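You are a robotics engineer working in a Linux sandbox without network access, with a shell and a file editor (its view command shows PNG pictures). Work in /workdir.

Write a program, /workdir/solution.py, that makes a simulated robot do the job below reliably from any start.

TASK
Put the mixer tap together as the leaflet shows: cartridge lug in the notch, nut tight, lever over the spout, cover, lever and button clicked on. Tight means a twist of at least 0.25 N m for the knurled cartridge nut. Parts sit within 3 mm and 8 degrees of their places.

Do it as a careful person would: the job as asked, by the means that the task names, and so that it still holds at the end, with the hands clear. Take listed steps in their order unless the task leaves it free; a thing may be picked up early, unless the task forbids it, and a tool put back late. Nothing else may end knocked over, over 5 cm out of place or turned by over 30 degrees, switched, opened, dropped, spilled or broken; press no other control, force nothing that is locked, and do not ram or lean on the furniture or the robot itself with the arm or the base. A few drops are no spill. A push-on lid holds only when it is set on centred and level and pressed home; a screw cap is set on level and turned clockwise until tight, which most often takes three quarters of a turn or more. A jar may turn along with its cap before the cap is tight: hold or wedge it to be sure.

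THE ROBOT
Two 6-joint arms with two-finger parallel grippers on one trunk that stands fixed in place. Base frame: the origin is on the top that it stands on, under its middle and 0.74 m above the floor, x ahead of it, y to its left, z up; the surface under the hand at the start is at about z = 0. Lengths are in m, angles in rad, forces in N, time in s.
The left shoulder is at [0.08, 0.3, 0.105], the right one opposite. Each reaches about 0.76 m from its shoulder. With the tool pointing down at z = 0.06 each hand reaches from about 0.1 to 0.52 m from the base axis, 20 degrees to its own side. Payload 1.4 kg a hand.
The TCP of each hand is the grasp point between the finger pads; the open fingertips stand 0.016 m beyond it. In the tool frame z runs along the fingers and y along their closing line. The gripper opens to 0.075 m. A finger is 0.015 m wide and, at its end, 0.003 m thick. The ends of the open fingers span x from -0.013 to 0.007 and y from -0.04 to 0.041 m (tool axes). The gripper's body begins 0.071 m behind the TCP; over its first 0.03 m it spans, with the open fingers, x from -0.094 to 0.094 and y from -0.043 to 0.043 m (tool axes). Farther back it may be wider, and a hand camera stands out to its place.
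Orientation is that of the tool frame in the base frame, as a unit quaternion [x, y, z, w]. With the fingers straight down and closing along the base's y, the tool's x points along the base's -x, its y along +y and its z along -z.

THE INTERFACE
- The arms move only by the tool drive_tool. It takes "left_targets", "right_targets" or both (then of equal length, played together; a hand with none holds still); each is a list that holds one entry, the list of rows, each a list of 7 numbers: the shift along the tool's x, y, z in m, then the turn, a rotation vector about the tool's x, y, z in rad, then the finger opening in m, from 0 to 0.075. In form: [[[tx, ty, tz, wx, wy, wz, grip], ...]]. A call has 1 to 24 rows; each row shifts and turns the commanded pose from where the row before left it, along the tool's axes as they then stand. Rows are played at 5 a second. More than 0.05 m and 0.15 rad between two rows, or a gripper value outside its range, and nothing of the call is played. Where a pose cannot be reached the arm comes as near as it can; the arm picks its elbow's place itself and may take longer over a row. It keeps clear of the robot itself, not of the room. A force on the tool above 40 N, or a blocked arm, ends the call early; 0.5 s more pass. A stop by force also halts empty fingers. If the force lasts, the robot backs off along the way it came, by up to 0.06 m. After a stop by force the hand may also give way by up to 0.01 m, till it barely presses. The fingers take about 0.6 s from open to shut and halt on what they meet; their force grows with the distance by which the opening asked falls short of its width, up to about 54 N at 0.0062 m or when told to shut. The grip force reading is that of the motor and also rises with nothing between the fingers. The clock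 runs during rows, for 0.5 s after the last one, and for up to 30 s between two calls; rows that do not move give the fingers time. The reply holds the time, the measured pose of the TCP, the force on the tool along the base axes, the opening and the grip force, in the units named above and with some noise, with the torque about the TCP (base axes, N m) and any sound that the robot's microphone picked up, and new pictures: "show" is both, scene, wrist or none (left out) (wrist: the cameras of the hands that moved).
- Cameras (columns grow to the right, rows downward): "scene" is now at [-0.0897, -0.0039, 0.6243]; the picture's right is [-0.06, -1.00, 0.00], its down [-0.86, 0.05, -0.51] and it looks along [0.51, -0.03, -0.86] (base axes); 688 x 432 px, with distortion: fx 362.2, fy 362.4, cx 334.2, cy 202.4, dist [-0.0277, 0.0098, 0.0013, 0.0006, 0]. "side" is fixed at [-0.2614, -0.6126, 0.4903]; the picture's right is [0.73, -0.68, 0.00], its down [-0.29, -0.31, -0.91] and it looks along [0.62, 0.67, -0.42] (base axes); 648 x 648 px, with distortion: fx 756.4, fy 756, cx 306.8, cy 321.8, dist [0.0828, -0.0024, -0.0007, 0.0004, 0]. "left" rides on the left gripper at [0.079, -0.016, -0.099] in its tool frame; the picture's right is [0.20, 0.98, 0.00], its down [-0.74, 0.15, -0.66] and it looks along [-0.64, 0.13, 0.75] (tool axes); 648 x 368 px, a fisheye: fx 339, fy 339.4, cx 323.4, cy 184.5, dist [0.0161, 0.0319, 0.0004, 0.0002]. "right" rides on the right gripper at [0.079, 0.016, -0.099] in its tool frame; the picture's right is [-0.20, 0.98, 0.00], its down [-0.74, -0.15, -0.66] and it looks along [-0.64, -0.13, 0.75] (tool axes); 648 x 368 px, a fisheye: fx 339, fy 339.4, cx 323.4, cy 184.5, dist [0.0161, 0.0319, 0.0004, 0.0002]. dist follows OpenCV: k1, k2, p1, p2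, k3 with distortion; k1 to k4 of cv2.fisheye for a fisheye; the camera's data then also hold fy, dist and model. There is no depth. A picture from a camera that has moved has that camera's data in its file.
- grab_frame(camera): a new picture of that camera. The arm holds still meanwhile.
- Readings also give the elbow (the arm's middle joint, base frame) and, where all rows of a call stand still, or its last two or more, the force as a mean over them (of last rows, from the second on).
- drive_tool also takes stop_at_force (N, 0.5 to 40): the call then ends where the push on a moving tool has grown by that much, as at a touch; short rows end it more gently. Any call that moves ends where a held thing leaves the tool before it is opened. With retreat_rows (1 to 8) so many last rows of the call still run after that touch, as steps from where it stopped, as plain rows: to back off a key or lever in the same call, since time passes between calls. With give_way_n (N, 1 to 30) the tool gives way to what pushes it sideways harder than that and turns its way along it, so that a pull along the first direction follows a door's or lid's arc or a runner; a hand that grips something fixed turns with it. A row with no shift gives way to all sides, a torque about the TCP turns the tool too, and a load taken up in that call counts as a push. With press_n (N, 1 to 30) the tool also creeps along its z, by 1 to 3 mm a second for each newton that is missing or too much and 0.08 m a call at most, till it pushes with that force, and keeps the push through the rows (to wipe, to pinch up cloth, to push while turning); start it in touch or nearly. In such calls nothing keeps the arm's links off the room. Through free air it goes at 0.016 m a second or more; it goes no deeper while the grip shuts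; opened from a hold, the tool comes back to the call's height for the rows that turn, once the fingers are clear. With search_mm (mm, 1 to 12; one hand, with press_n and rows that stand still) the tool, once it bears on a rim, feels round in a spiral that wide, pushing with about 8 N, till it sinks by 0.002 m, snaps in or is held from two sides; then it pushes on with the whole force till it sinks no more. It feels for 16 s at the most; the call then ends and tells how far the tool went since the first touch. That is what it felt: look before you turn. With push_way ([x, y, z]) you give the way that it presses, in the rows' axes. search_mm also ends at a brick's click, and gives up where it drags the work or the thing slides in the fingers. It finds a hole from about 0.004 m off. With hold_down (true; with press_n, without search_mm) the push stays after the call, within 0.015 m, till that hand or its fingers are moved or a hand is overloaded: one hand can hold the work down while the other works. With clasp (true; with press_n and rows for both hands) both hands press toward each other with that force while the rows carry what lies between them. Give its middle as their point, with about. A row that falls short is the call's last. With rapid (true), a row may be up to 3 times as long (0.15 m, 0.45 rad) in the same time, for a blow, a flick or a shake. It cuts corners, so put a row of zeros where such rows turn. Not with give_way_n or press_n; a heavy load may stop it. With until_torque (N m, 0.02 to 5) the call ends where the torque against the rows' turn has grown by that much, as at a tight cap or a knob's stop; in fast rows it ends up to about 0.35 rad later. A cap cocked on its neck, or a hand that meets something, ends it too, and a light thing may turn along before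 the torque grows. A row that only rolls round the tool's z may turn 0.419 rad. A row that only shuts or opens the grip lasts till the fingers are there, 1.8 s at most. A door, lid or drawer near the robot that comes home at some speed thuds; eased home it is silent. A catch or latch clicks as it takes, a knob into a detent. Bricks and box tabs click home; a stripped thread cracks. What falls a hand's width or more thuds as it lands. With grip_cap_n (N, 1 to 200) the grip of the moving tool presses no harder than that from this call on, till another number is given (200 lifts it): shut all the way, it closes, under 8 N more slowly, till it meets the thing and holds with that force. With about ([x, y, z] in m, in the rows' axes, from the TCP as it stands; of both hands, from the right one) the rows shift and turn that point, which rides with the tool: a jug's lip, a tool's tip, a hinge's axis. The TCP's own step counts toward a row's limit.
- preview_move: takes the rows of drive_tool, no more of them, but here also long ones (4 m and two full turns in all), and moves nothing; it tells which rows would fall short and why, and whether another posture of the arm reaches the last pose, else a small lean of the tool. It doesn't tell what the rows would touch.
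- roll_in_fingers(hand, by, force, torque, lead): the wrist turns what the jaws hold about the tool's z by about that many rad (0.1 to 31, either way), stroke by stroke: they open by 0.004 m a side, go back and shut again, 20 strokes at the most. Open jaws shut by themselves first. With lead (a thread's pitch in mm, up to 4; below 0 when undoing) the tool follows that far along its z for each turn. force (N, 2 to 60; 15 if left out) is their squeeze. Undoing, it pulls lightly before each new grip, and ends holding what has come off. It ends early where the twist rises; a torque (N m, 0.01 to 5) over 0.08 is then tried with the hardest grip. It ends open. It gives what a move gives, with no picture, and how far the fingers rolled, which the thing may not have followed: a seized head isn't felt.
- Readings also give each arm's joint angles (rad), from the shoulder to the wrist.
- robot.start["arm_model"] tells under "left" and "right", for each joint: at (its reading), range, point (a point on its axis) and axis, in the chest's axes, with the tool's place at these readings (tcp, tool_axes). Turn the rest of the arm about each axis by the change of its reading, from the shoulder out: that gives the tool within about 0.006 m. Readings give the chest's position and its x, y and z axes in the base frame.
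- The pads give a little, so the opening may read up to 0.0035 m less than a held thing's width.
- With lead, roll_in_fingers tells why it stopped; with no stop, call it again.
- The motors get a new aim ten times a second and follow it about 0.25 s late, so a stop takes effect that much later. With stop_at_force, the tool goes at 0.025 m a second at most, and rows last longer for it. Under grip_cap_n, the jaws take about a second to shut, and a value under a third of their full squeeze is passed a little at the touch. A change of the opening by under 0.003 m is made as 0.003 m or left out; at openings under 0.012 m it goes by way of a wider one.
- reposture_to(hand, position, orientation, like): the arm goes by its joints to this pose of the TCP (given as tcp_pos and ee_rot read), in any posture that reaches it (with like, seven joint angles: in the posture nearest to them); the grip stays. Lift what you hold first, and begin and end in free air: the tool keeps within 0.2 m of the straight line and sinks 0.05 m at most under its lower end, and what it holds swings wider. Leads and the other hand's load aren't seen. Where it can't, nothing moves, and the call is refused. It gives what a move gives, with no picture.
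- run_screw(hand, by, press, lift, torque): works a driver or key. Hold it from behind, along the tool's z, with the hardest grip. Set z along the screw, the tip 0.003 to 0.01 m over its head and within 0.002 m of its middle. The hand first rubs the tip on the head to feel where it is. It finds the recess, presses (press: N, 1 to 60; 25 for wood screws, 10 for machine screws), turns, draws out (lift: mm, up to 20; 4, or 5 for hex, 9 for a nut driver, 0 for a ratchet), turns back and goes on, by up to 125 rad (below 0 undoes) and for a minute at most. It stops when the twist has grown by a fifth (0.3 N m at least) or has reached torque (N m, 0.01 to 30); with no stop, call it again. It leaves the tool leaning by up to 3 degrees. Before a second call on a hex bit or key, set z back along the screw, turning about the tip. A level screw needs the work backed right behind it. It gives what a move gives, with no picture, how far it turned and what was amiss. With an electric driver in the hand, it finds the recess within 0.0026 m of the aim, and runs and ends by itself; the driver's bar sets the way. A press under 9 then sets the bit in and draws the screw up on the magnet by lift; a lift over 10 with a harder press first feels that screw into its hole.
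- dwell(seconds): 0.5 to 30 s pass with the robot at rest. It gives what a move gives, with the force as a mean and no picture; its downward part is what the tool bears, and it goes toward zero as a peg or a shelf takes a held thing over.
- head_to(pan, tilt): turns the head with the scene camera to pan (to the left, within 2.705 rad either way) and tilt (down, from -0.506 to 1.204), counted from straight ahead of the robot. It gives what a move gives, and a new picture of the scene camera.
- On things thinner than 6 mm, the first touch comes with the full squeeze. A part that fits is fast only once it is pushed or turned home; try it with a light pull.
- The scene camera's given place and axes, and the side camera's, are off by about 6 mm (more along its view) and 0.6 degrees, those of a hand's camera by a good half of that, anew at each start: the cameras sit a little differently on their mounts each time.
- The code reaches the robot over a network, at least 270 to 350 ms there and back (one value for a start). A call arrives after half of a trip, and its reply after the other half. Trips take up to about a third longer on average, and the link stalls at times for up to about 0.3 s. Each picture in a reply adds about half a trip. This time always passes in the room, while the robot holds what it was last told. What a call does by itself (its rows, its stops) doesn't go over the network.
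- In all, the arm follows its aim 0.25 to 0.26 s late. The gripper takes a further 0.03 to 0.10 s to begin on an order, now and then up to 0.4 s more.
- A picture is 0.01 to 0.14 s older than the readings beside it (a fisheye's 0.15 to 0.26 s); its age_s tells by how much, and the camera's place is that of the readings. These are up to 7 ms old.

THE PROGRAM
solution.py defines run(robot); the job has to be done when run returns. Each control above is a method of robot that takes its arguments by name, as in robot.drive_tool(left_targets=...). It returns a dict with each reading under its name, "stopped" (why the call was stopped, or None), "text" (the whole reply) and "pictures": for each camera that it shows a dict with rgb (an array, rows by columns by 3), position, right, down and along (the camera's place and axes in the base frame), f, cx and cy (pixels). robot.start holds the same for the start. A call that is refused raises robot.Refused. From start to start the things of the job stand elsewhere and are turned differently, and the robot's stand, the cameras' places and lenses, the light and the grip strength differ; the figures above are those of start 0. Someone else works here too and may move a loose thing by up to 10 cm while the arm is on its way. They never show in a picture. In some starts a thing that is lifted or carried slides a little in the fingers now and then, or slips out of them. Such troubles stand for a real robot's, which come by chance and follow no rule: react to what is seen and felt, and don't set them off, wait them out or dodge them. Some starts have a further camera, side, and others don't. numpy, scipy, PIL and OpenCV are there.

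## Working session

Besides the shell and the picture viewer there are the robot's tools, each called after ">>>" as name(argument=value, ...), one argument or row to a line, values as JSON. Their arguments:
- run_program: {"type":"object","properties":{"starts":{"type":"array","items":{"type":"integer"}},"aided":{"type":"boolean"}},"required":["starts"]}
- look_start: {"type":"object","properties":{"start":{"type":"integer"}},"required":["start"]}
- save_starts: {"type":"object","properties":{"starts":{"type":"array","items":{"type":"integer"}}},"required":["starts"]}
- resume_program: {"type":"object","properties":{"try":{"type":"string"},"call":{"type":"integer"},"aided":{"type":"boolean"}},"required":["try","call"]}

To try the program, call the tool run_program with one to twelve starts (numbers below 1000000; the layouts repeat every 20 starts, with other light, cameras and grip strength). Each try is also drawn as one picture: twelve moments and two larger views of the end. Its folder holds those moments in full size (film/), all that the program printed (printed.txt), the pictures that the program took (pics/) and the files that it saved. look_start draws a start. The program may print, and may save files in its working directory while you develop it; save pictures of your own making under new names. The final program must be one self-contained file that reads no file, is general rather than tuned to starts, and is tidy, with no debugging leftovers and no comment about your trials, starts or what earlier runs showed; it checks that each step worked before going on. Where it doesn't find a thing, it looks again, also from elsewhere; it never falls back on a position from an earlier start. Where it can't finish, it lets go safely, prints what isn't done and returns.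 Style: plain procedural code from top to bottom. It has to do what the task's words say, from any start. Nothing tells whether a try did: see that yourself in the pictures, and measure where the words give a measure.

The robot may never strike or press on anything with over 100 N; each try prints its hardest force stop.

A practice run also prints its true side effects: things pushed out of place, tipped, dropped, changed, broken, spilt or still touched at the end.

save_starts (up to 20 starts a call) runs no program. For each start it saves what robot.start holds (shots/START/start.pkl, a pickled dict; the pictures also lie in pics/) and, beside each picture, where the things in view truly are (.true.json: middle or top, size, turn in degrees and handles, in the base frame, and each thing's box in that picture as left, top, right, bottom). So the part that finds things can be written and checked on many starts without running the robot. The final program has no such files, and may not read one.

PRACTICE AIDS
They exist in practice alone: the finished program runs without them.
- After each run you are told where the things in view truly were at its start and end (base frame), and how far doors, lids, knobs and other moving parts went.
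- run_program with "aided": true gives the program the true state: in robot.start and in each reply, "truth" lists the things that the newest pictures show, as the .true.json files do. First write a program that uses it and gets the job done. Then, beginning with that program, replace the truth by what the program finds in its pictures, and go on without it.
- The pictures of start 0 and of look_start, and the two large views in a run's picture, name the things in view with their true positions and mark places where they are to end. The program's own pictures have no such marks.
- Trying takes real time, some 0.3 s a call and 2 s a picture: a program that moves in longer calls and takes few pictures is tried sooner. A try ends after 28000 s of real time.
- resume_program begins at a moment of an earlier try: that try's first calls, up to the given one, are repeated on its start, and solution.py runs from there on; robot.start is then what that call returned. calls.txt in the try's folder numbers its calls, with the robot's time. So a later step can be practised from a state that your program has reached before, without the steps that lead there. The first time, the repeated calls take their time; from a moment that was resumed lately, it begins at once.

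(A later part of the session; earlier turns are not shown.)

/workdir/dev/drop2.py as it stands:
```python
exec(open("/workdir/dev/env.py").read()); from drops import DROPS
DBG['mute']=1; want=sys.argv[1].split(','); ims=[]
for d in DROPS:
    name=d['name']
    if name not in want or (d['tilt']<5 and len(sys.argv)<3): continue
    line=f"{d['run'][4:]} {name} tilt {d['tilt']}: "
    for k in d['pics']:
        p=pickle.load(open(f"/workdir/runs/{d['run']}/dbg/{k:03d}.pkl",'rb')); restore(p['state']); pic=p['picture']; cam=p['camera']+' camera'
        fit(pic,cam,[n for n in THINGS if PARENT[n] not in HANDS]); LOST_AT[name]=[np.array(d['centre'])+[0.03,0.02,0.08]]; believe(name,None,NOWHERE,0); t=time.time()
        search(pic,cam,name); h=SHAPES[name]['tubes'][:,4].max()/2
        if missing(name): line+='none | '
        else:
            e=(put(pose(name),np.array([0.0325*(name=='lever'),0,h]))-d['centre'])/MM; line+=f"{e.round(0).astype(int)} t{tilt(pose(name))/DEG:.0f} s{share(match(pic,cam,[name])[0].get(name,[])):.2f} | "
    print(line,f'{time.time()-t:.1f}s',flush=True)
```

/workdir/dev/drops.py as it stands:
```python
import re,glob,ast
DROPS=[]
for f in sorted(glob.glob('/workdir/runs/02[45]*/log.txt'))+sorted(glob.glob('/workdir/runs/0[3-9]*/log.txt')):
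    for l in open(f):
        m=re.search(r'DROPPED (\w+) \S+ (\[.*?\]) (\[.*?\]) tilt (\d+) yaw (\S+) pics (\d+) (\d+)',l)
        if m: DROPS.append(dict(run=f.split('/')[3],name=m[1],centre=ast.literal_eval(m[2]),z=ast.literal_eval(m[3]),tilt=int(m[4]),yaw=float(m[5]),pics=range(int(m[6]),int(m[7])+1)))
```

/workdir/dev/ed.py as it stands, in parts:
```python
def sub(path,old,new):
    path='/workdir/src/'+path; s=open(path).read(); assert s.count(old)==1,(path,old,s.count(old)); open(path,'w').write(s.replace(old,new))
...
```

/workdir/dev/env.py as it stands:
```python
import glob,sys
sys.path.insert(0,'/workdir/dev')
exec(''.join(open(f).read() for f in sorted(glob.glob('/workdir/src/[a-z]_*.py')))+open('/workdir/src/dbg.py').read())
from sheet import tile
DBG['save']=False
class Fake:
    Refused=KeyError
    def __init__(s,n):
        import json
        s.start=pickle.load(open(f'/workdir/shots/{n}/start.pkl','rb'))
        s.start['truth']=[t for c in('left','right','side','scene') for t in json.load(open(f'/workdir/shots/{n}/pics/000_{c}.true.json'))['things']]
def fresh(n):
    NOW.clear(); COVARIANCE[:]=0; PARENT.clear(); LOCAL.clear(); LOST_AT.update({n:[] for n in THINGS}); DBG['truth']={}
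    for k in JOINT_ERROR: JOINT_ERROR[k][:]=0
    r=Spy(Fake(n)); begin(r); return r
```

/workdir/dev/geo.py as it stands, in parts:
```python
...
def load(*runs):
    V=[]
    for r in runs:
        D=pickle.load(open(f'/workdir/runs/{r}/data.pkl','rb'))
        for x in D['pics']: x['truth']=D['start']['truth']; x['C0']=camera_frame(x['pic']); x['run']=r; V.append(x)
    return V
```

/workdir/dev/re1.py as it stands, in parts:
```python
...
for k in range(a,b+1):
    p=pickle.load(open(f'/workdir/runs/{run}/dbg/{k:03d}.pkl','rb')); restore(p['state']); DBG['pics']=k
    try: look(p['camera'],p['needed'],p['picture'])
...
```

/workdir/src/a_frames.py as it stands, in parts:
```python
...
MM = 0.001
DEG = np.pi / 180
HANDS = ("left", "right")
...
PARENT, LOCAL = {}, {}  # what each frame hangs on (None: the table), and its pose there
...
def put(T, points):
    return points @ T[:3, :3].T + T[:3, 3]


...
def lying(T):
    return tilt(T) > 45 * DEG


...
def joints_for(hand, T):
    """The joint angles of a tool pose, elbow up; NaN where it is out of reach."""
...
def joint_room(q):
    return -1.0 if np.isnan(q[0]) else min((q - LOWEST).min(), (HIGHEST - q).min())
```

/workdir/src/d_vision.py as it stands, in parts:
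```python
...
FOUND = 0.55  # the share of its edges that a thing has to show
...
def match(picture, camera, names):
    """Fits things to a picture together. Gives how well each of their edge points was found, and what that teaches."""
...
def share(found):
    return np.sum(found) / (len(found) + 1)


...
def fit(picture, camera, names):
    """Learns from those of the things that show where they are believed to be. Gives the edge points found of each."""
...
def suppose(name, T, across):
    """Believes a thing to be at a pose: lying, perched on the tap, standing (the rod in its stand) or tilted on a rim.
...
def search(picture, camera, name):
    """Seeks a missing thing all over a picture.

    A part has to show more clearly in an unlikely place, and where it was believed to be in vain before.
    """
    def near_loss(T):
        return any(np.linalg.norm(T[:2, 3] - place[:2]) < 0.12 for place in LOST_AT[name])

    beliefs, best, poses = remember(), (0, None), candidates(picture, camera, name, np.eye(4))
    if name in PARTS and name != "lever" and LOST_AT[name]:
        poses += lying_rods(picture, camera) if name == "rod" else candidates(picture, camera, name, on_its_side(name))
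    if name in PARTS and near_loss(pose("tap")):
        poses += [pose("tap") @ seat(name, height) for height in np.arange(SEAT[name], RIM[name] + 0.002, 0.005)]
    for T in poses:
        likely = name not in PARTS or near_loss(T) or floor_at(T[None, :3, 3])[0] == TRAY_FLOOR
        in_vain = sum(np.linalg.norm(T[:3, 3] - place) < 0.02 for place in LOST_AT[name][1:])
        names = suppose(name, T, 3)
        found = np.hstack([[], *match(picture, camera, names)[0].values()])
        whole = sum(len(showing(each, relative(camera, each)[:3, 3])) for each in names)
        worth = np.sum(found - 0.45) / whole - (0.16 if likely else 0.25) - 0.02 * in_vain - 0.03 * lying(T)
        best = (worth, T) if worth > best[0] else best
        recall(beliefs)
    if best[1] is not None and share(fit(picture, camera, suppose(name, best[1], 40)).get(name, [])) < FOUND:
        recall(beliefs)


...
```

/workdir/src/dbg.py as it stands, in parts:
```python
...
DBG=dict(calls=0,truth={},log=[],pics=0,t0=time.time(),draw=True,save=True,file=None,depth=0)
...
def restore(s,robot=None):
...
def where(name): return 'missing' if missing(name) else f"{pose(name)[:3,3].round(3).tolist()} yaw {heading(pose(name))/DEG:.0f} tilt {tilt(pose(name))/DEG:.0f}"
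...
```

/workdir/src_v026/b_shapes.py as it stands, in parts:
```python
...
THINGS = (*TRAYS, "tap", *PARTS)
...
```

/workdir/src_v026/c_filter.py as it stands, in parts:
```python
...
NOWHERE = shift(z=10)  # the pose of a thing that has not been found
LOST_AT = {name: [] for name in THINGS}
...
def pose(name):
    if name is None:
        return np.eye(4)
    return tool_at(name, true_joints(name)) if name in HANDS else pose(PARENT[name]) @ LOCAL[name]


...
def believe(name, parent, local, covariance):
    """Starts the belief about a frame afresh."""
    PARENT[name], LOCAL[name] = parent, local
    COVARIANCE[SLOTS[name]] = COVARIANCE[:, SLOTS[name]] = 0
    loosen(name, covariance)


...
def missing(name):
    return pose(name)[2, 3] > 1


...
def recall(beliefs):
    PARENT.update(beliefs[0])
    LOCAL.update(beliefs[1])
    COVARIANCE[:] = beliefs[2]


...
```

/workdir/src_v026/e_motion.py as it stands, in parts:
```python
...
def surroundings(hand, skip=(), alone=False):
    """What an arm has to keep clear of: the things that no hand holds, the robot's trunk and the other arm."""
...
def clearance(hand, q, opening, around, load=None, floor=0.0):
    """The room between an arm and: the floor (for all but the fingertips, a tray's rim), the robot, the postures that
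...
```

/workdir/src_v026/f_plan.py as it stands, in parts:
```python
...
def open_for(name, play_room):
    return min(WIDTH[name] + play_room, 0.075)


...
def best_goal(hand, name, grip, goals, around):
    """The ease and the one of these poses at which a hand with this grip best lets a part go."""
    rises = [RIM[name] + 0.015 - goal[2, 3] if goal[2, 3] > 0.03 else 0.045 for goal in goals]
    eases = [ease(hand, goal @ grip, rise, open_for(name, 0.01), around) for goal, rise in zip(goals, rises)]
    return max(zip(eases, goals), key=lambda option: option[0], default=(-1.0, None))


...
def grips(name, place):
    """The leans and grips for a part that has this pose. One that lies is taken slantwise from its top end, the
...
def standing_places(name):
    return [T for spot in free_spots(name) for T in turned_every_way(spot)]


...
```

>>> run_program(
  starts=[0,1,2,3,5,8,9,12],
  aided=true,
)

```text
start 0: the program ran to its end; ended at 299 s after 148 calls; force stops 0; side effects: none; picture: runs/028_start0/film.png
truly, at the start (base frame, m): tap body middle [0.25, -0.007, 0.056], turned -28.0 degrees; seal plate middle [0.185, 0.185, 0.011], turned -90.0 degrees; tap cartridge middle [0.26, 0.253, 0.034], turned -180.0 degrees; waste rod middle [0.36, -0.305, 0.053], turned -90.0 degrees; knurled cartridge nut middle [0.35, 0.19, 0.017], turned -90.0 degrees; dome cover middle [0.345, -0.22, 0.024], turned -90.0 degrees; tap lever middle [0.217, -0.225, 0.021], turned -90.0 degrees; lever button middle [0.21, -0.305, 0.011], turned -90.0 degrees; green lever tray middle [0.27, -0.26, 0.02], turned -90.0 degrees; green cartridge tray middle [0.27, 0.22, 0.006], turned -90.0 degrees; mixer tap leaflet middle [0.517, -0.02, 0.133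], turned -90.0 degrees
truly, at the end (base frame, m): tap body middle [0.196, 0.002, 0.056], turned -22.0 degrees; seal plate middle [0.205, 0.025, 0.09], turned 178.0 degrees; tap cartridge middle [0.333, 0.066, 0.018], turned 64.0 degrees; waste rod middle [0.36, -0.35, 0.013], turned -120.0 degrees; knurled cartridge nut middle [0.35, 0.19, 0.017], turned -90.0 degrees; dome cover middle [0.345, -0.22, 0.024], turned -90.0 degrees; tap lever middle [0.217, -0.225, 0.021], turned -90.0 degrees; lever button middle [0.21, -0.305, 0.011], turned -90.0 degrees; green cartridge tray middle [0.27, 0.22, 0.006], turned -90.0 degrees; mixer tap leaflet middle [0.517, -0.02, 0.133], turned -90.0 degrees; green lever tray middle [0.27, -0.26, 0.02], turned -90.0 degrees
[-0.006, 0.017] tilt 87 yaw -105.0 pics 12 14
c37 found rod [0.386, -0.13, 0.001] yaw -28 tilt 88  e[ 43.9 -18.9   7.5] t88/87
c46 BADFIT rod  e[ 42.8 -17.6   7.4] t87/87 pic 16
c49 LOSE tap [0.205, 0.024, 0.0] yaw -111 tilt 0 pic 17
c49 TROUBLE fit_part rod the tap is not where it was
c50 found tap [0.205, 0.025, -0.0] yaw -111 tilt 0  e[-0.1  0.  -0. ] y1 t0/0
c52 LOSE tap [0.205, 0.025, -0.0] yaw -111 tilt 0 pic 19
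c52 TROUBLE fit_part rod the tap is not where it was
c53 found tap [0.205, 0.024, -0.0] yaw -112 tilt 0  e[-0.1 -0.1 -0. ] y0 t0/0
c55 LOSE tap [0.205, 0.024, -0.0] yaw -112 tilt 0 pic 21
c55 TROUBLE fit_part rod the tap is not where it was
c56 found tap [0.205, 0.024, -0.0] yaw -112 tilt 0  e[-0.1 -0.1 -0. ] y0 t0/0
c58 LOSE tap [0.205, 0.024, -0.0] yaw -112 tilt 0 pic 23
c58 TROUBLE fit_part rod the tap is not where it was
c59 found tap [0.205, 0.025, -0.0] yaw -111 tilt 0  e[-0.1 -0.  -0. ] y1 t0/0
c61 LOSE tap [0.205, 0.024, -0.0] yaw -111 tilt 0 pic 25
c61 TROUBLE fit_part rod the tap is not where it was
c62 found tap [0.205, 0.024, -0.0] yaw -111 tilt 0  e[-0.1 -0.1 -0. ] y1 t0/0
c64 LOSE tap [0.205, 0.024, -0.0] yaw -111 tilt 0 pic 27
c64 TROUBLE fit_part rod the tap is not where it was
c65 found tap [0.205, 0.024, -0.0] yaw -111 tilt 0  e[-0.1 -0.1 -0. ] y1 t0/0
c67 LOSE tap [0.205, 0.024, -0.0] yaw -111 tilt 0 pic 29
c67 TROUBLE fit_part rod the tap is not where it was
c67 FAILED rod the tap is not where it was
c84 LOSE rod [0.36, -0.304, 0.005] yaw -143 tilt 0 pic 31
c84 TROUBLE clear_hands the rod is not where it was
c86 found tap [0.205, 0.024, 0.0] yaw -112 tilt 0  e[-0.1 -0.1  0. ] y0 t0/0
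c138 ! drive_tool heard: thud
c139 LOSE cartridge [0.258, 0.128, 0.153] yaw -32 tilt 1 pic 44
c139 TROUBLE fit_part cartridge dev drop
c140 DROPPED cartridge 0.54 [0.333, 0.066, 0.018] [-0.006, 0.042] tilt 90 yaw 64.0 pics 46 48
c142 found cartridge [0.308, 0.08, 0.015] yaw 150 tilt 86  e[-25.9  14.3  21.2] y176 t86/90
c142 TROUBLE fit_part cartridge the cartridge is out of reach
c143 TROUBLE fit_part cartridge the cartridge is out of reach
c144 TROUBLE fit_part cartridge the cartridge is out of reach
c145 TROUBLE fit_part cartridge the cartridge is out of reach
c146 TROUBLE fit_part cartridge the cartridge is out of reach
c147 TROUBLE fit_part cartridge the cartridge is out of reach
c148 TROUBLE fit_part cartridge the cartridge is out of reach
c148 FAILED cartridge the cartridge is out of reach
c148 == end: sim 292s real 366s cpu 52s pics 53

start 1: the program ran to its end; ended at 425 s after 185 calls; force stops 0; side effects: none; picture: runs/028_start1/film.png
truly, at the start (base frame, m): tap body middle [0.234, 0.001, 0.056], turned -71.0 degrees; seal plate middle [0.185, 0.185, 0.011], turned -90.0 degrees; tap cartridge middle [0.26, 0.253, 0.034], turned -180.0 degrees; waste rod middle [0.36, -0.305, 0.053], turned -90.0 degrees; knurled cartridge nut middle [0.35, 0.19, 0.017], turned -90.0 degrees; dome cover middle [0.345, -0.22, 0.024], turned -90.0 degrees; tap lever middle [0.217, -0.225, 0.021], turned -90.0 degrees; lever button middle [0.21, -0.305, 0.011], turned -90.0 degrees; green lever tray middle [0.27, -0.26, 0.02], turned -90.0 degrees; green cartridge tray middle [0.27, 0.22, 0.006], turned -90.0 degrees; mixer tap leaflet middle [0.517, -0.02, 0.133], turned -90.0 degrees
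truly, at the end (base frame, m): tap body middle [0.234, 0.001, 0.056], turned -71.0 degrees; seal plate middle [0.258, 0.009, 0.09], turned -21.0 degrees; tap cartridge middle [0.238, 0.215, 0.024], turned -152.0 degrees; waste rod middle [0.298, 0.022, 0.083], turned 124.0 degrees; knurled cartridge nut middle [0.35, 0.19, 0.017], turned -90.0 degrees; dome cover middle [0.345, -0.22, 0.024], turned -90.0 degrees; tap lever middle [0.217, -0.225, 0.021], turned -90.0 degrees; lever button middle [0.21, -0.305, 0.011], turned -90.0 degrees; green cartridge tray middle [0.27, 0.22, 0.006], turned -90.0 degrees; mixer tap leaflet middle [0.517, -0.02, 0.133], turned -90.0 degrees; green lever tray middle [0.27, -0.26, 0.02], turned -90.0 degrees
c37 LOSE rod [0.367, -0.099, 0.088] yaw -175 tilt 2 pic 13
c37 TROUBLE fit_part rod dev drop
c38 DROPPED rod 0.47 [0.384, -0.155, 0.012] [-0.003, 0.028] tilt 97 yaw 7.0 pics 15 17
c51 found rod [0.409, -0.262, 0.008] yaw -85 tilt 88  e[  25.1 -107.    11.1] t88/97
c51 TROUBLE fit_part rod the rod is out of reach
c56 LOSE rod [0.408, -0.262, 0.009] yaw -85 tilt 88 pic 21
c56 TROUBLE fit_part rod the rod is not where it was
c61 found rod [0.385, -0.202, 0.006] yaw 90 tilt 91  e[  0.5 -47.4   9.3] t91/97
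c72 BADFIT rod  e[  3.2 -49.7  19.7] t96/96 pic 26
c115 OK rod
c118 LOSE seal [0.187, 0.184, 0.005] yaw 20 tilt 0 pic 33
c118 found seal [0.259, 0.197, 0.005] yaw -164 tilt 0  e[ 2.  -1.2 -0.1] t0/0
c118 TROUBLE fit_part seal the seal is not where it was
c175 ! drive_tool heard: thud
c176 LOSE cartridge [0.263, 0.104, 0.147] yaw 169 tilt 6 pic 46
c176 TROUBLE fit_part cartridge dev drop
c177 DROPPED cartridge 0.58 [0.238, 0.215, 0.024] [0.003, 0.045] tilt 90 yaw -152.0 pics 48 50
c179 found cartridge [0.253, 0.19, 0.025] yaw -30 tilt 86  e[ 15.8 -26.7  21.8] y-148 t86/90
c179 TROUBLE fit_part cartridge the cartridge is out of reach
c180 TROUBLE fit_part cartridge the cartridge is out of reach
c181 TROUBLE fit_part cartridge the cartridge is out of reach
c182 TROUBLE fit_part cartridge the cartridge is out of reach
c183 TROUBLE fit_part cartridge the cartridge is out of reach
c184 TROUBLE fit_part cartridge the cartridge is out of reach
c185 TROUBLE fit_part cartridge the cartridge is out of reach
c185 FAILED cartridge the cartridge is out of reach
c185 == end: sim 417s real 475s cpu 75s pics 55

start 2: the program ran to its end; ended at 300 s after 110 calls; force stops 0; side effects: none; picture: runs/028_start2/film.png
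truly, at the start (base frame, m): tap body middle [0.286, -0.004, 0.056], turned -74.0 degrees; seal plate middle [0.235, 0.185, 0.011], turned -90.0 degrees; tap cartridge middle [0.31, 0.253, 0.034], turned -180.0 degrees; waste rod middle [0.41, -0.305, 0.053], turned -90.0 degrees; knurled cartridge nut middle [0.4, 0.19, 0.017], turned -90.0 degrees; dome cover middle [0.395, -0.22, 0.024], turned -90.0 degrees; tap lever middle [0.267, -0.225, 0.021], turned -90.0 degrees; lever button middle [0.26, -0.305, 0.011], turned -90.0 degrees; green lever tray middle [0.32, -0.26, 0.02], turned -90.0 degrees; green cartridge tray middle [0.32, 0.22, 0.006], turned -90.0 degrees; mixer tap leaflet middle [0.572, -0.006, 0.133], turned -90.0 degrees; blue bulb tray middle [0.52, -0.524, -0.184], turned -90.0 degrees
truly, at the end (base frame, m): tap body middle [0.286, -0.004, 0.056], turned -74.0 degrees; seal plate middle [0.309, 0.002, 0.09], turned -151.0 degrees; tap cartridge middle [0.287, 0.273, 0.022], turned -51.0 degrees; waste rod middle [0.401, -0.133, 0.005], turned -103.0 degrees; knurled cartridge nut middle [0.404, 0.191, 0.017], turned -92.0 degrees; dome cover middle [0.395, -0.22, 0.024], turned -90.0 degrees; tap lever middle [0.268, -0.225, 0.021], turned -90.0 degrees; lever button middle [0.26, -0.305, 0.011], turned -90.0 degrees; green cartridge tray middle [0.32, 0.22, 0.006], turned -90.0 degrees; mixer tap leaflet middle [0.572, -0.006, 0.133], turned -90.0 degrees; green lever tray middle [0.32, -0.26, 0.02], turned -90.0 degrees
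c32 ! drive_tool heard: thud, thud
c33 LOSE rod [0.395, -0.056, 0.095] yaw -78 tilt 1 pic 10
c33 TROUBLE fit_part rod dev drop
c34 DROPPED rod 0.65 [0.401, -0.133, 0.005] [-0.007, 0.017] tilt 87 yaw -103.0 pics 12 14
c36 found rod [0.467, -0.167, 0.007] yaw -15 tilt 83  e[ 66.2 -33.7  14.5] t83/87
c40 TROUBLE fit_part rod there is no room to grip the rod
c41 TROUBLE fit_part rod the rod is out of reach
c42 TROUBLE fit_part rod the rod is out of reach
c43 TROUBLE fit_part rod the rod is out of reach
c44 TROUBLE fit_part rod the rod is out of reach
c45 TROUBLE fit_part rod the rod is out of reach
c46 TROUBLE fit_part rod the rod is out of reach
c46 FAILED rod the rod is out of reach
c80 LOSE rod [3.0, 3.0, 0.0] yaw 0 tilt 0 pic 28
c91 ! drive_tool heard: thud
c92 LOSE cartridge [0.335, 0.094, 0.156] yaw 172 tilt 6 pic 32
c92 TROUBLE fit_part cartridge dev drop
c93 DROPPED cartridge 0.68 [0.287, 0.273, 0.022] [-0.001, 0.045] tilt 90 yaw -51.0 pics 34 36
c95 found rod [0.349, 0.309, 0.013] yaw -9 tilt 90  e[-52.4 441.9  19.6] t90/87
c98 LOSE nut [0.402, 0.19, 0.005] yaw 162 tilt 0 pic 35
c101 found cartridge [0.266, 0.257, 0.025] yaw -130 tilt 87  e[-19.8 -15.4  25.9] y11 t87/90
c104 found nut [0.406, 0.19, 0.005] yaw 171 tilt 0  e[ 2.2 -0.6 -0. ] t0/0
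c104 TROUBLE fit_part cartridge the cartridge is out of reach
c105 TROUBLE fit_part cartridge the cartridge is out of reach
c106 TROUBLE fit_part cartridge the cartridge is out of reach
c107 TROUBLE fit_part cartridge the cartridge is out of reach
c108 TROUBLE fit_part cartridge the cartridge is out of reach
c109 TROUBLE fit_part cartridge the cartridge is out of reach
c110 TROUBLE fit_part cartridge the cartridge is out of reach
c110 FAILED cartridge the cartridge is out of reach
c110 == end: sim 294s real 366s cpu 80s pics 44

start 3: the program ran to its end; ended at 207 s after 102 calls; force stops 0; side effects: none; picture: runs/028_start3/film.png
truly, at the start (base frame, m): tap body middle [0.27, -0.02, 0.056], turned 105.0 degrees; seal plate middle [0.185, 0.185, 0.011], turned -90.0 degrees; tap cartridge middle [0.26, 0.253, 0.034], turned -180.0 degrees; waste rod middle [0.36, -0.305, 0.053], turned -90.0 degrees; knurled cartridge nut middle [0.35, 0.19, 0.017], turned -90.0 degrees; dome cover middle [0.345, -0.22, 0.024], turned -90.0 degrees; tap lever middle [0.217, -0.225, 0.021], turned -90.0 degrees; lever button middle [0.21, -0.305, 0.011], turned -90.0 degrees; green lever tray middle [0.27, -0.26, 0.02], turned -90.0 degrees; green cartridge tray middle [0.27, 0.22, 0.006], turned -90.0 degrees; mixer tap leaflet middle [0.517, -0.02, 0.133], turned -90.0 degrees
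truly, at the end (base frame, m): tap body middle [0.27, -0.02, 0.056], turned 105.0 degrees; seal plate middle [0.247, -0.026, 0.09], turned -167.0 degrees; tap cartridge middle [0.295, 0.243, 0.023], turned 127.0 degrees; waste rod middle [0.287, -0.142, 0.005], turned -99.0 degrees; knurled cartridge nut middle [0.351, 0.19, 0.017], turned -90.0 degrees; dome cover middle [0.345, -0.22, 0.024], turned -90.0 degrees; tap lever middle [0.218, -0.225, 0.021], turned -90.0 degrees; lever button middle [0.21, -0.305, 0.011], turned -90.0 degrees; green cartridge tray middle [0.27, 0.22, 0.006], turned -90.0 degrees; mixer tap leaflet middle [0.517, -0.02, 0.133], turned -90.0 degrees; green lever tray middle [0.27, -0.26, 0.02], turned -90.0 degrees
c29 ! drive_tool heard: thud, thud
c30 LOSE rod [0.261, -0.091, 0.128] yaw -67 tilt 4 pic 10
c30 TROUBLE fit_part rod dev drop
c31 DROPPED rod 0.54 [0.287, -0.142, 0.005] [-0.007, 0.018] tilt 87 yaw -99.0 pics 12 14
c33 found rod [0.226, -0.162, 0.007] yaw -180 tilt 90  e[-60.6 -19.8  14.1] t90/87
c33 TROUBLE fit_part rod the rod is out of reach
c34 TROUBLE fit_part rod the rod is out of reach
c35 TROUBLE fit_part rod the rod is out of reach
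c36 TROUBLE fit_part rod the rod is out of reach
c37 TROUBLE fit_part rod the rod is out of reach
c38 TROUBLE fit_part rod the rod is out of reach
c39 TROUBLE fit_part rod the rod is out of reach
c39 FAILED rod the rod is out of reach
c92 ! drive_tool heard: thud
c93 LOSE cartridge [0.3, 0.098, 0.134] yaw 45 tilt 2 pic 31
c93 TROUBLE fit_part cartridge dev drop
c94 DROPPED cartridge 0.49 [0.295, 0.243, 0.023] [0.001, 0.045] tilt 90 yaw 127.0 pics 33 35
c96 found cartridge [0.273, 0.225, 0.025] yaw -56 tilt 90  e[-23.5 -19.1  23.9] y-93 t90/90
c96 TROUBLE fit_part cartridge the cartridge is out of reach
c97 TROUBLE fit_part cartridge the cartridge is out of reach
c98 TROUBLE fit_part cartridge the cartridge is out of reach
c99 TROUBLE fit_part cartridge the cartridge is out of reach
c100 TROUBLE fit_part cartridge the cartridge is out of reach
c101 TROUBLE fit_part cartridge the cartridge is out of reach
c102 TROUBLE fit_part cartridge the cartridge is out of reach
c102 FAILED cartridge the cartridge is out of reach
c102 == end: sim 200s real 249s cpu 39s pics 40

start 5: the program ran to its end; ended at 420 s after 207 calls; force stops 0; side effects: mx nut was dropped, not set down; mx cartridge was dropped, not set down; picture: runs/028_start5/film.png
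truly, at the start (base frame, m): tap body middle [0.376, -0.026, 0.056], turned 59.0 degrees; seal plate middle [0.285, 0.185, 0.011], turned -90.0 degrees; tap cartridge middle [0.36, 0.253, 0.034], turned -180.0 degrees; waste rod middle [0.46, -0.305, 0.053], turned -90.0 degrees; knurled cartridge nut middle [0.45, 0.19, 0.017], turned -90.0 degrees; dome cover middle [0.445, -0.22, 0.024], turned -90.0 degrees; tap lever middle [0.317, -0.225, 0.021], turned -90.0 degrees; lever button middle [0.31, -0.305, 0.011], turned -90.0 degrees; green lever tray middle [0.37, -0.26, 0.02], turned -90.0 degrees; green cartridge tray middle [0.37, 0.22, 0.006], turned -90.0 degrees; mixer tap leaflet middle [0.617, -0.02, 0.133], turned -90.0 degrees
truly, at the end (base frame, m): tap body middle [0.376, -0.026, 0.056], turned 59.0 degrees; seal plate middle [0.356, -0.013, 0.09], turned -149.0 degrees; tap cartridge middle [0.354, -0.013, 0.125], turned 58.0 degrees; waste rod middle [0.509, 0.11, 0.005], turned -12.0 degrees; knurled cartridge nut middle [0.356, -0.014, 0.12], turned -96.0 degrees; dome cover middle [0.445, -0.22, 0.024], turned -90.0 degrees; tap lever middle [0.318, -0.225, 0.021], turned -90.0 degrees; lever button middle [0.31, -0.305, 0.011], turned -90.0 degrees; mixer tap leaflet middle [0.62, -0.021, 0.133], turned -91.0 degrees; green cartridge tray middle [0.37, 0.22, 0.006], turned -90.0 degrees; green lever tray middle [0.37, -0.26, 0.02], turned -90.0 degrees
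c30 ! drive_tool heard: thud
c31 LOSE rod [0.332, 0.019, 0.109] yaw -93 tilt 5 pic 10
c31 TROUBLE fit_part rod dev drop
c32 DROPPED rod 0.78 [0.511, 0.105, 0.005] [-0.007, 0.018] tilt 87 yaw -9.0 pics 12 14
c41 found rod [0.414, 0.132, 0.012] yaw 1 tilt 95  e[-97.4  27.1  19.4] t95/87
c41 TROUBLE fit_part rod the rod is out of reach
c42 TROUBLE fit_part rod the rod is out of reach
c43 TROUBLE fit_part rod the rod is out of reach
c44 TROUBLE fit_part rod the rod is out of reach
c45 TROUBLE fit_part rod the rod is out of reach
c46 TROUBLE fit_part rod the rod is out of reach
c47 TROUBLE fit_part rod the rod is out of reach
c47 FAILED rod the rod is out of reach
c97 ! drive_tool heard: thud
c98 LOSE cartridge [0.366, 0.028, 0.137] yaw -14 tilt 1 pic 34
c98 TROUBLE fit_part cartridge dev drop
c99 DROPPED cartridge 0.71 [0.368, 0.103, 0.029] [0.0, 0.058] tilt 0 yaw 123.0 pics 36 38
c101 found cartridge [0.371, 0.103, 0.0] yaw 29 tilt 0  e[ 1.7 -0.5  0. ] y-4 t0/0
c145 OK cartridge
c156 ! drive_tool heard: thud
c157 LOSE nut [0.361, -0.007, 0.179] yaw 178 tilt 1 pic 48
c157 TROUBLE fit_part nut dev drop
c158 DROPPED nut 0.77 [0.499, 0.075, 0.016] [-0.001, 0.034] tilt 10 yaw -63.0 pics 50 52
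c161 found nut [0.504, 0.077, 0.003] yaw -169 tilt 10  e[5.3 2.2 3.9] t10/10
c164 LOSE rod [3.0, 3.0, 0.0] yaw 0 tilt 0 pic 51
c174 BADFIT nut  e[2.  0.4 5.9] t10/10 pic 53
c176 found rod [0.509, 0.22, 0.008] yaw 81 tilt 86  e[ -0.3 110.2  12.6] t86/87
c207 OK nut
c207 == end: sim 420s real 484s cpu 77s pics 58

start 8: the program ran to its end; ended at 558 s after 273 calls; force stops 0; side effects: none; picture: runs/028_start8/film.png
truly, at the start (base frame, m): tap body middle [0.249, 0.041, 0.056], turned -98.0 degrees; seal plate middle [0.185, 0.235, 0.011], turned -90.0 degrees; tap cartridge middle [0.26, 0.303, 0.034], turned -180.0 degrees; waste rod middle [0.36, -0.255, 0.053], turned -90.0 degrees; knurled cartridge nut middle [0.35, 0.24, 0.017], turned -90.0 degrees; dome cover middle [0.345, -0.17, 0.024], turned -90.0 degrees; tap lever middle [0.217, -0.175, 0.021], turned -90.0 degrees; lever button middle [0.21, -0.255, 0.011], turned -90.0 degrees; green cartridge tray middle [0.27, 0.27, 0.006], turned -90.0 degrees; green lever tray middle [0.27, -0.21, 0.02], turned -90.0 degrees; mixer tap leaflet middle [0.517, 0.03, 0.133], turned -90.0 degrees; blue sleeve tray middle [0.47, 0.534, -0.189], turned -90.0 degrees; fluted sleeve middle [0.382, 0.579, -0.177], turned -90.0 degrees; fluted sleeve middle [0.47, 0.579, -0.177], turned -90.0 degrees; fluted sleeve middle [0.558, 0.579, -0.177], turned -90.0 degrees
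truly, at the end (base frame, m): tap body middle [0.159, 0.013, 0.056], turned -98.0 degrees; seal plate middle [0.183, 0.009, 0.09], turned -69.0 degrees; tap cartridge middle [0.186, 0.009, 0.125], turned -101.0 degrees; waste rod middle [0.269, 0.07, 0.005], turned -153.0 degrees; knurled cartridge nut middle [0.183, 0.01, 0.12], turned -44.0 degrees; dome cover middle [0.345, -0.169, 0.024], turned -90.0 degrees; tap lever middle [0.218, -0.175, 0.021], turned -90.0 degrees; lever button middle [0.21, -0.255, 0.011], turned -90.0 degrees; green lever tray middle [0.27, -0.21, 0.02], turned -90.0 degrees; green cartridge tray middle [0.27, 0.27, 0.006], turned -90.0 degrees; mixer tap leaflet middle [0.517, 0.03, 0.133], turned -90.0 degrees
c8 LOSE tap [0.274, 0.037, 0.0] yaw 173 tilt 0 pic 2
c20 found tap [0.184, 0.008, 0.0] yaw 173 tilt 0  e[ 1.3 -1.4  0. ] y1 t0/0
c37 ! drive_tool stopped in row 6 (right hand): the held thing left the tool; the commanded pose is now the measured one
c38 ! dwell heard: thud
c38 LOSE rod [0.341, -0.153, 0.089] yaw -165 tilt 3 pic 12
c38 TROUBLE fit_part rod dev drop
c39 DROPPED rod 0.80 [0.279, -0.195, 0.01] [0.0, 0.02] tilt 87 yaw 40.0 pics 14 16
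c42 found rod [0.269, -0.244, 0.011] yaw -101 tilt 89  e[-10.  -49.4  11.4] t89/87
c43 ! drive_tool right hand out of reach, approached as far as the arm can: row 3 (row 3: joint 4 at its end (1 is at the shoulder); short by 0.011 m and 0.035 rad)
c43 TROUBLE fit_part rod the right arm was stopped (out of reach)
c46 ! drive_tool right hand out of reach, approached as far as the arm can: row 1 (row 1: joint 4 at its end (1 is at the shoulder); short by 0.013 m and 0.017 rad)
c46 TROUBLE back_off right the right arm was stopped (out of reach)
c61 SLID rod [11.9  0.   6.6 -0.   8.1 -0. ] 0.80 pic 18
c61 BADFIT rod  e[ -8.7 -43.7  -5.5] t78/87 pic 18
c64 BADFIT rod  e[-3.  -6.3  3. ] t0/8 pic 19
c70 BADFIT rod  e[-3.4 -6.3  3. ] t1/8 pic 20
c73 SLID rod [-5.4 -6.3  0.1  2.  -2.5  3.8] 0.65 pic 21
c73 BADFIT rod  e[ 4.2 -5.3 -0.1] t4/8 pic 21
c100 BADFIT rod  e[ 1.7 -5.5 -0.3] t0/7 pic 22
c105 OK rod
c153 ! drive_tool heard: thud
c154 LOSE cartridge [0.185, 0.018, 0.146] yaw 167 tilt 6 pic 36
c154 TROUBLE fit_part cartridge dev drop
c155 DROPPED cartridge 0.72 [0.228, 0.136, 0.029] [0.0, 0.058] tilt 0 yaw -101.0 pics 38 40
c157 found cartridge [0.226, 0.135, -0.0] yaw 172 tilt 0  e[-0.4 -1.6 -0. ] y3 t0/0
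c207 OK cartridge
c217 ! drive_tool heard: thud
c218 LOSE nut [0.244, 0.03, 0.174] yaw -149 tilt 4 pic 52
c218 TROUBLE fit_part nut dev drop
c222 DROPPED nut 0.60 [0.315, 0.118, 0.012] [0.0, 0.024] tilt 0 yaw -61.0 pics 54 56
c227 found nut [0.315, 0.117, -0.0] yaw 162 tilt 0  e[-0.1 -0.7 -0.1] t0/0
c273 OK nut
c273 == end: sim 557s real 593s cpu 62s pics 63

start 9: the program ran to its end; ended at 830 s after 309 calls; force stops 0; side effects: mx cartridge was dropped, not set down; mx nut was dropped, not set down; picture: runs/028_start9/film.png
truly, at the start (base frame, m): tap body middle [0.236, -0.025, 0.056], turned -157.0 degrees; seal plate middle [0.185, 0.185, 0.011], turned -90.0 degrees; tap cartridge middle [0.26, 0.253, 0.034], turned -180.0 degrees; waste rod middle [0.36, -0.305, 0.053], turned -90.0 degrees; knurled cartridge nut middle [0.35, 0.19, 0.017], turned -90.0 degrees; dome cover middle [0.345, -0.22, 0.024], turned -90.0 degrees; tap lever middle [0.217, -0.225, 0.021], turned -90.0 degrees; lever button middle [0.21, -0.305, 0.011], turned -90.0 degrees; green lever tray middle [0.27, -0.26, 0.02], turned -90.0 degrees; green cartridge tray middle [0.27, 0.22, 0.006], turned -90.0 degrees; mixer tap leaflet middle [0.517, -0.02, 0.133], turned -90.0 degrees
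truly, at the end (base frame, m): tap body middle [0.236, -0.025, 0.056], turned -157.0 degrees; seal plate middle [0.246, -0.047, 0.09], turned 173.0 degrees; tap cartridge middle [0.246, -0.048, 0.125], turned -157.0 degrees; waste rod middle [0.307, -0.106, 0.021], turned -29.0 degrees; knurled cartridge nut middle [0.246, -0.047, 0.12], turned -36.0 degrees; dome cover middle [0.344, -0.22, 0.024], turned -90.0 degrees; tap lever middle [0.218, -0.225, 0.021], turned -90.0 degrees; lever button middle [0.21, -0.305, 0.011], turned -90.0 degrees; mixer tap leaflet middle [0.517, -0.02, 0.133], turned -90.0 degrees; green lever tray middle [0.27, -0.26, 0.02], turned -90.0 degrees; green cartridge tray middle [0.27, 0.22, 0.006], turned -90.0 degrees
c32 ! drive_tool heard: thud
c33 LOSE rod [0.338, -0.124, 0.101] yaw -138 tilt 7 pic 11
c33 TROUBLE fit_part rod dev drop
c34 DROPPED rod 0.50 [0.307, -0.106, 0.021] [-0.002, 0.043] tilt 108 yaw -27.0 pics 13 15
c44 found rod [0.309, 0.314, 0.011] yaw -2 tilt 92  e[  2.  420.1  13.2] t92/108
c46 LOSE rod [0.309, 0.314, 0.011] yaw -2 tilt 92 pic 17
c46 TROUBLE fit_part rod the rod is not where it was
c73 TROUBLE fit_part rod the rod is not to be found
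c94 found rod [0.269, -0.165, 0.006] yaw -178 tilt 89  e[-37.9 -58.5   8. ] t89/108
c94 TROUBLE fit_part rod the rod is out of reach
c95 TROUBLE fit_part rod the rod is out of reach
c96 TROUBLE fit_part rod the rod is out of reach
c97 TROUBLE fit_part rod the rod is out of reach
c98 TROUBLE fit_part rod the rod is out of reach
c98 FAILED rod the rod is out of reach
c142 ! drive_tool heard: thud
c143 LOSE cartridge [0.26, -0.023, 0.135] yaw 111 tilt 1 pic 51
c143 TROUBLE fit_part cartridge dev drop
c144 DROPPED cartridge 0.68 [0.334, 0.07, 0.029] [0.0, 0.058] tilt 0 yaw -165.0 pics 53 55
c149 found cartridge [0.334, 0.073, 0.0] yaw 96 tilt 0  e[0.8 1.3 0. ] y-9 t0/0
c165 TROUBLE fit_part cartridge the cartridge's lug is not to be seen
c182 TROUBLE fit_part cartridge the cartridge's lug is not to be seen
c197 TROUBLE fit_part cartridge the cartridge's lug is not to be seen
c247 OK cartridge
c258 ! drive_tool heard: thud
c259 LOSE nut [0.248, -0.035, 0.198] yaw 140 tilt 4 pic 87
c259 TROUBLE fit_part nut dev drop
c260 DROPPED nut 0.71 [0.327, 0.053, 0.012] [0.0, 0.024] tilt 0 yaw -81.0 pics 89 91
c264 found nut [0.328, 0.055, -0.003] yaw -114 tilt 1  e[ 0.8  2.3 -2.6] t1/0
c277 SLID nut [ 2.  -0.   4.  -0.1  0.1  0.1] 0.74 pic 93
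c309 OK nut
c309 == end: sim 829s real 835s cpu 151s pics 97

start 12: the program ran to its end; ended at 345 s after 124 calls; force stops 0; side effects: none; picture: runs/028_start12/film.png
truly, at the start (base frame, m): tap body middle [0.287, -0.015, 0.056], turned 166.0 degrees; seal plate middle [0.185, 0.185, 0.011], turned -90.0 degrees; tap cartridge middle [0.26, 0.253, 0.034], turned -180.0 degrees; waste rod middle [0.36, -0.305, 0.053], turned -90.0 degrees; knurled cartridge nut middle [0.35, 0.19, 0.017], turned -90.0 degrees; dome cover middle [0.345, -0.22, 0.024], turned -90.0 degrees; tap lever middle [0.217, -0.225, 0.021], turned -90.0 degrees; lever button middle [0.21, -0.305, 0.011], turned -90.0 degrees; green lever tray middle [0.27, -0.26, 0.02], turned -90.0 degrees; green cartridge tray middle [0.27, 0.22, 0.006], turned -90.0 degrees; mixer tap leaflet middle [0.517, -0.02, 0.133], turned -90.0 degrees; globe bulb middle [0.382, -0.564, -0.15], turned -90.0 degrees; globe bulb middle [0.47, -0.564, -0.15], turned -90.0 degrees; blue bulb tray middle [0.47, -0.524, -0.184], turned -90.0 degrees; globe bulb middle [0.558, -0.564, -0.15], turned -90.0 degrees
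truly, at the end (base frame, m): tap body middle [0.287, -0.015, 0.056], turned 166.0 degrees; seal plate middle [0.282, -0.038, 0.09], turned 178.0 degrees; tap cartridge middle [0.318, 0.07, 0.016], turned -156.0 degrees; waste rod middle [0.335, -0.21, 0.047], turned 95.0 degrees; knurled cartridge nut middle [0.35, 0.19, 0.017], turned -90.0 degrees; dome cover middle [0.344, -0.221, 0.024], turned -92.0 degrees; tap lever middle [0.218, -0.225, 0.021], turned -90.0 degrees; lever button middle [0.21, -0.305, 0.011], turned -90.0 degrees; mixer tap leaflet middle [0.517, -0.02, 0.133], turned -90.0 degrees; green cartridge tray middle [0.27, 0.22, 0.006], turned -90.0 degrees; green lever tray middle [0.27, -0.26, 0.02], turned -90.0 degrees
c34 LOSE rod [0.337, -0.171, 0.109] yaw -126 tilt 6 pic 10
c34 TROUBLE fit_part rod dev drop
c35 DROPPED rod 0.50 [0.335, -0.21, 0.047] [0.002, 0.092] tilt 144 yaw 95.0 pics 12 14
c59 TROUBLE fit_part rod the rod is not to be found
c68 found rod [0.265, -0.169, 0.012] yaw 180 tilt 89  e[-69.8  40.8  10.2] t89/144
c68 TROUBLE fit_part rod the rod is out of reach
c69 TROUBLE fit_part rod the rod is out of reach
c70 TROUBLE fit_part rod the rod is out of reach
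c71 TROUBLE fit_part rod the rod is out of reach
c72 TROUBLE fit_part rod the rod is out of reach
c73 TROUBLE fit_part rod the rod is out of reach
c73 FAILED rod the rod is out of reach
c115 LOSE cartridge [0.302, 0.017, 0.138] yaw 79 tilt 1 pic 42
c115 TROUBLE fit_part cartridge dev drop
c116 DROPPED cartridge 0.57 [0.318, 0.07, 0.016] [-0.01, 0.042] tilt 90 yaw -156.0 pics 44 46
c118 found cartridge [0.306, 0.095, 0.02] yaw 30 tilt 90  e[-11.6  24.   30. ] y-84 t90/90
c118 TROUBLE fit_part cartridge the cartridge is out of reach
c119 TROUBLE fit_part cartridge the cartridge is out of reach
c120 TROUBLE fit_part cartridge the cartridge is out of reach
c121 TROUBLE fit_part cartridge the cartridge is out of reach
c122 TROUBLE fit_part cartridge the cartridge is out of reach
c123 TROUBLE fit_part cartridge the cartridge is out of reach
c124 TROUBLE fit_part cartridge the cartridge is out of reach
c124 FAILED cartridge the cartridge is out of reach
c124 == end: sim 338s real 403s cpu 87s pics 51
```

```bash
cd /workdir; cat > dev/lie4.py <<'E'
exec(open("/workdir/dev/env.py").read())
for run,name in [a.split(':') for a in sys.argv[1:]]:
    f=sorted(glob.glob(f'/workdir/runs/{run}/cp_*.pkl'),key=lambda s:int(s.split('_')[-1][:-4]))[-1]; restore(f); place=pose(name); goals=standing_places(name)
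    print(run,where(name))
    for hand in HANDS:
        around=surroundings(hand,skip=(name,),alone=True); line=hand[0]+': '
        for lean,grip in grips(name,place):
            T=place@grip; q=joints_for(hand,T); room=joint_room(q)
            if room>-0.3:
                c=clearance(hand,q,open_for(name,0.026),around,floor=-0.005)
                line+=f'{lean/DEG:.0f}:r{room:.2f} c{c.min()*1000:.0f}/{c.argmin()} p{best_goal(hand,name,grip,goals,around)[0]:.1f} | '
        print(line)
E
python3 dev/lie4.py 028_start0:cartridge 028_start1:cartridge 028_start2:cartridge 028_start3:cartridge 028_start12:cartridge
```

```text
028_start0 [0.308, 0.08, 0.015] yaw 150 tilt 86
l: 60:r-0.27 c-18/4 p-0.7 | 65:r-0.10 c-11/4 p-1.0 | 70:r0.03 c-3/4 p-1.0 | 75:r0.16 c5/4 p-1.0 | 80:r0.29 c14/4 p-1.0 | 85:r0.41 c16/0 p-1.0 | 
r: -45:r-0.25 c-35/4 p1.3 | -50:r-0.13 c-27/4 p0.3 | -55:r-0.04 c-18/4 p-0.6 | -60:r0.04 c-8/4 p-1.0 | 60:r-0.10 c-18/4 p-0.6 | -65:r0.11 c2/4 p-1.0 | 65:r-0.01 c-11/4 p-1.0 | -70:r0.17 c13/4 p-1.0 | 70:r0.07 c-3/4 p-1.0 | -75:r0.22 c12/5 p-1.0 | 75:r0.13 c5/4 p-1.0 | -80:r0.27 c10/5 p-1.0 | 80:r0.18 c14/4 p-1.0 | -85:r0.31 c9/5 p-1.0 | 85:r0.23 c16/0 p-1.0 | 
028_start1 [0.253, 0.19, 0.022] yaw -34 tilt 86
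l: -45:r0.33 c-2/2 p0.8 | 45:r0.19 c-25/2 p1.0 | -50:r0.37 c-1/2 p0.3 | 50:r0.21 c-25/2 p1.3 | -55:r0.42 c-3/2 p-0.6 | 55:r0.24 c-22/2 p0.8 | -60:r0.46 c-4/2 p-1.0 | 60:r0.23 c-20/2 p-0.6 | -65:r0.51 c-3/2 p-1.0 | 65:r0.12 c-19/2 p-1.0 | -70:r0.56 c-0/2 p-1.0 | 70:r0.01 c-17/2 p-1.0 | -75:r0.61 c4/2 p-1.0 | 75:r-0.09 c-14/2 p-1.0 | -80:r0.60 c9/2 p-1.0 | 80:r-0.18 c-12/2 p-1.0 | -85:r0.56 c15/2 p-1.0 | 85:r-0.27 c-8/2 p-1.0 | 
r: 
028_start2 [0.266, 0.257, 0.021] yaw -109 tilt 87
l: 45:r0.06 c-6/12 p1.3 | 50:r0.12 c3/12 p1.3 | 55:r0.19 c12/12 p0.8 | 60:r0.25 c21/12 p-0.6 | 65:r0.32 c22/0 p-1.0 | 70:r0.38 c22/0 p-1.0 | 75:r0.44 c22/0 p-1.0 | -80:r-0.29 c23/0 p-1.0 | 80:r0.50 c22/0 p-1.0 | -85:r-0.23 c23/0 p-1.0 | 85:r0.56 c22/0 p-1.0 | 
r: 
028_start3 [0.274, 0.224, 0.021] yaw -68 tilt 88
l: 45:r0.06 c-3/0 p1.3 | 50:r0.13 c6/0 p1.3 | 55:r0.19 c14/8 p0.8 | 60:r0.26 c14/8 p-0.6 | 65:r0.32 c14/8 p-1.0 | -70:r-0.26 c15/8 p-1.0 | 70:r0.38 c14/8 p-1.0 | -75:r-0.20 c15/8 p-1.0 | 75:r0.44 c14/8 p-1.0 | -80:r-0.14 c15/8 p-1.0 | 80:r0.50 c14/8 p-1.0 | -85:r-0.07 c15/8 p-1.0 | 85:r0.55 c14/8 p-1.0 | 
r: 
028_start12 [0.306, 0.095, 0.02] yaw 30 tilt 90
l: 60:r-0.21 c-16/5 p-0.6 | 65:r-0.08 c-18/5 p-1.0 | 70:r0.04 c-20/5 p-1.0 | 75:r0.15 c-22/5 p-1.0 | 80:r0.26 c-23/5 p-1.0 | 85:r0.37 c-22/5 p-1.0 | 
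r: -45:r0.80 c-18/5 p1.3 | 45:r0.23 c-22/5 p1.3 | -50:r0.80 c-20/5 p0.3 | 50:r0.22 c-15/5 p1.3 | -55:r0.73 c-21/5 p-0.6 | 55:r0.21 c-18/5 p0.8 | -60:r0.67 c-23/5 p-1.0 | 60:r0.19 c-16/5 p-0.6 | -65:r0.60 c-24/5 p-1.0 | 65:r0.18 c-18/5 p-1.0 | -70:r0.53 c-22/5 p-1.0 | 70:r0.15 c-20/5 p-1.0 | -75:r0.46 c-19/5 p-1.0 | 75:r0.13 c-22/5 p-1.0 | -80:r0.38 c-17/5 p-1.0 | 80:r0.10 c-23/5 p-1.0 | -85:r0.30 c-14/5 p-1.0 | 85:r0.07 c-22/5 p-1.0 | 
```

```bash
cd /workdir; python3 - <<'E'
import sys; sys.path.insert(0,'dev')
from ed import *
sub('d_vision.py','''    if best[1] is not None and share(fit(picture, camera, suppose(name, best[1], 40)).get(name, [])) < FOUND:
        recall(beliefs)
''','''    T = best[1]
    if T is not None and share(fit(picture, camera, suppose(name, T, 5 if lying(T) else 40)).get(name, [])) < FOUND:
        recall(beliefs)
''')
E
cat > dev/drop4.py <<'E'
exec(open("/workdir/dev/env.py").read()); from drops import DROPS
DBG['mute']=1; name='rod'
jobs=[('028_start0',range(13,15)),('028_start1',range(15,24)),('028_start2',list(range(13,15))+list(range(33,40))),('028_start3',range(13,15)),('028_start5',list(range(12,17))+[51,52,53]),('028_start8',range(14,16)),('028_start9',range(13,36)),('028_start12',range(12,28))]
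for run,ks in jobs[int(sys.argv[1])::2]:
    line=run[4:]+': '
    for k in ks:
        p=pickle.load(open(f"/workdir/runs/{run}/dbg/{k:03d}.pkl",'rb')); restore(p['state']); pic=p['picture']; cam=p['camera']+' camera'
        if p['camera']=='scene': continue
        c=np.array(DBG['truth']['waste rod']['centre']); believe(name,None,NOWHERE,0); LOST_AT[name]=LOST_AT[name][:1]
        fit(pic,cam,[n for n in THINGS if PARENT[n] not in HANDS]); search(pic,cam,name)
        if missing(name): line+=f'{k} - | '
        else:
            m=put(pose(name),np.array([0,0,0.048])); e=(m-c)/MM; line+=f"{k} {e.round(0).astype(int).tolist() if np.abs(e).max()<20 else 'F'+str(m[:2].round(3).tolist())} s{share(match(pic,cam,[name])[0].get(name,[])):.2f} | "
    print(line,flush=True)
E
sed -i "s#+sorted(glob.glob('/workdir/runs/0\[3-9\]\*/log.txt'))##" dev/drops.py
(python3 dev/drop4.py 0 > /tmp/a.txt & python3 dev/drop4.py 1; wait; cat /tmp/a.txt); python3 dev/drop2.py rod
```

```text
start1: 15 - | 16 - | 17 - | 18 - | 19 [14, -1, -9] s0.71 | 21 - | 23 [-1, 0, -7] s0.67 | 
start3: 
start8: 14 [0, -2, 3] s0.75 | 
start12: 12 - | 13 - | 14 - | 15 F[0.185, 0.313] s0.64 | 16 - | 17 - | 18 - | 19 - | 20 - | 22 - | 23 - | 24 F[0.321, -0.169] s0.65 | 
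start0: 13 [0, 1, -2] s0.74 | 14 - | 
start2: 13 - | 34 F[0.379, 0.311] s0.65 | 35 - | 36 [0, -19, 13] s0.56 | 37 - | 
start5: 12 - | 13 F[0.455, 0.314] s0.68 | 14 - | 15 F[0.451, 0.131] s0.71 | 51 - | 52 - | 53 - | 
start9: 13 - | 14 - | 15 - | 16 F[0.357, 0.312] s0.66 | 17 - | 19 - | 20 - | 21 - | 22 F[0.361, -0.347] s0.71 | 23 - | 24 - | 25 - | 26 - | 27 - | 29 - | 30 - | 31 F[0.378, -0.173] s0.72 | 32 - | 33 - | 34 F[0.299, -0.162] s0.68 | 
start15 rod tilt 91: [ 1  0 -7] t97 s0.75 | [ 0 -1 -3] t92 s0.78 | none | [-1  0 -1] t89 s0.75 | [-1 -1 -1] t89 s0.77 | none |  3.7s
start2 rod tilt 87: [ 0 -1 -3] t92 s0.67 | none | [-1 -2  2] t88 s0.72 | [ 0 -1 -3] t90 s0.65 | [ 0 -1  0] t87 s0.69 | [ 0 -2  0] t90 s0.70 |  4.5s
start5 rod tilt 87: [-3 -2  1] t92 s0.68 | [0 1 0] t93 s0.69 | [ 0  1 -2] t89 s0.69 | [ 1  0 -5] t90 s0.70 | [ 5  4 -3] t94 s0.69 | [ 0 -1  3] t90 s0.70 |  4.3s
start8 rod tilt 92: [ 5  3 -6] t93 s0.75 | [ 3  1 -9] t93 s0.70 | [-1 -1 -2] t91 s0.69 | none | [-10 -10  -3] t92 s0.60 | [ 2 -2 -4] t91 s0.71 |  3.5s
```

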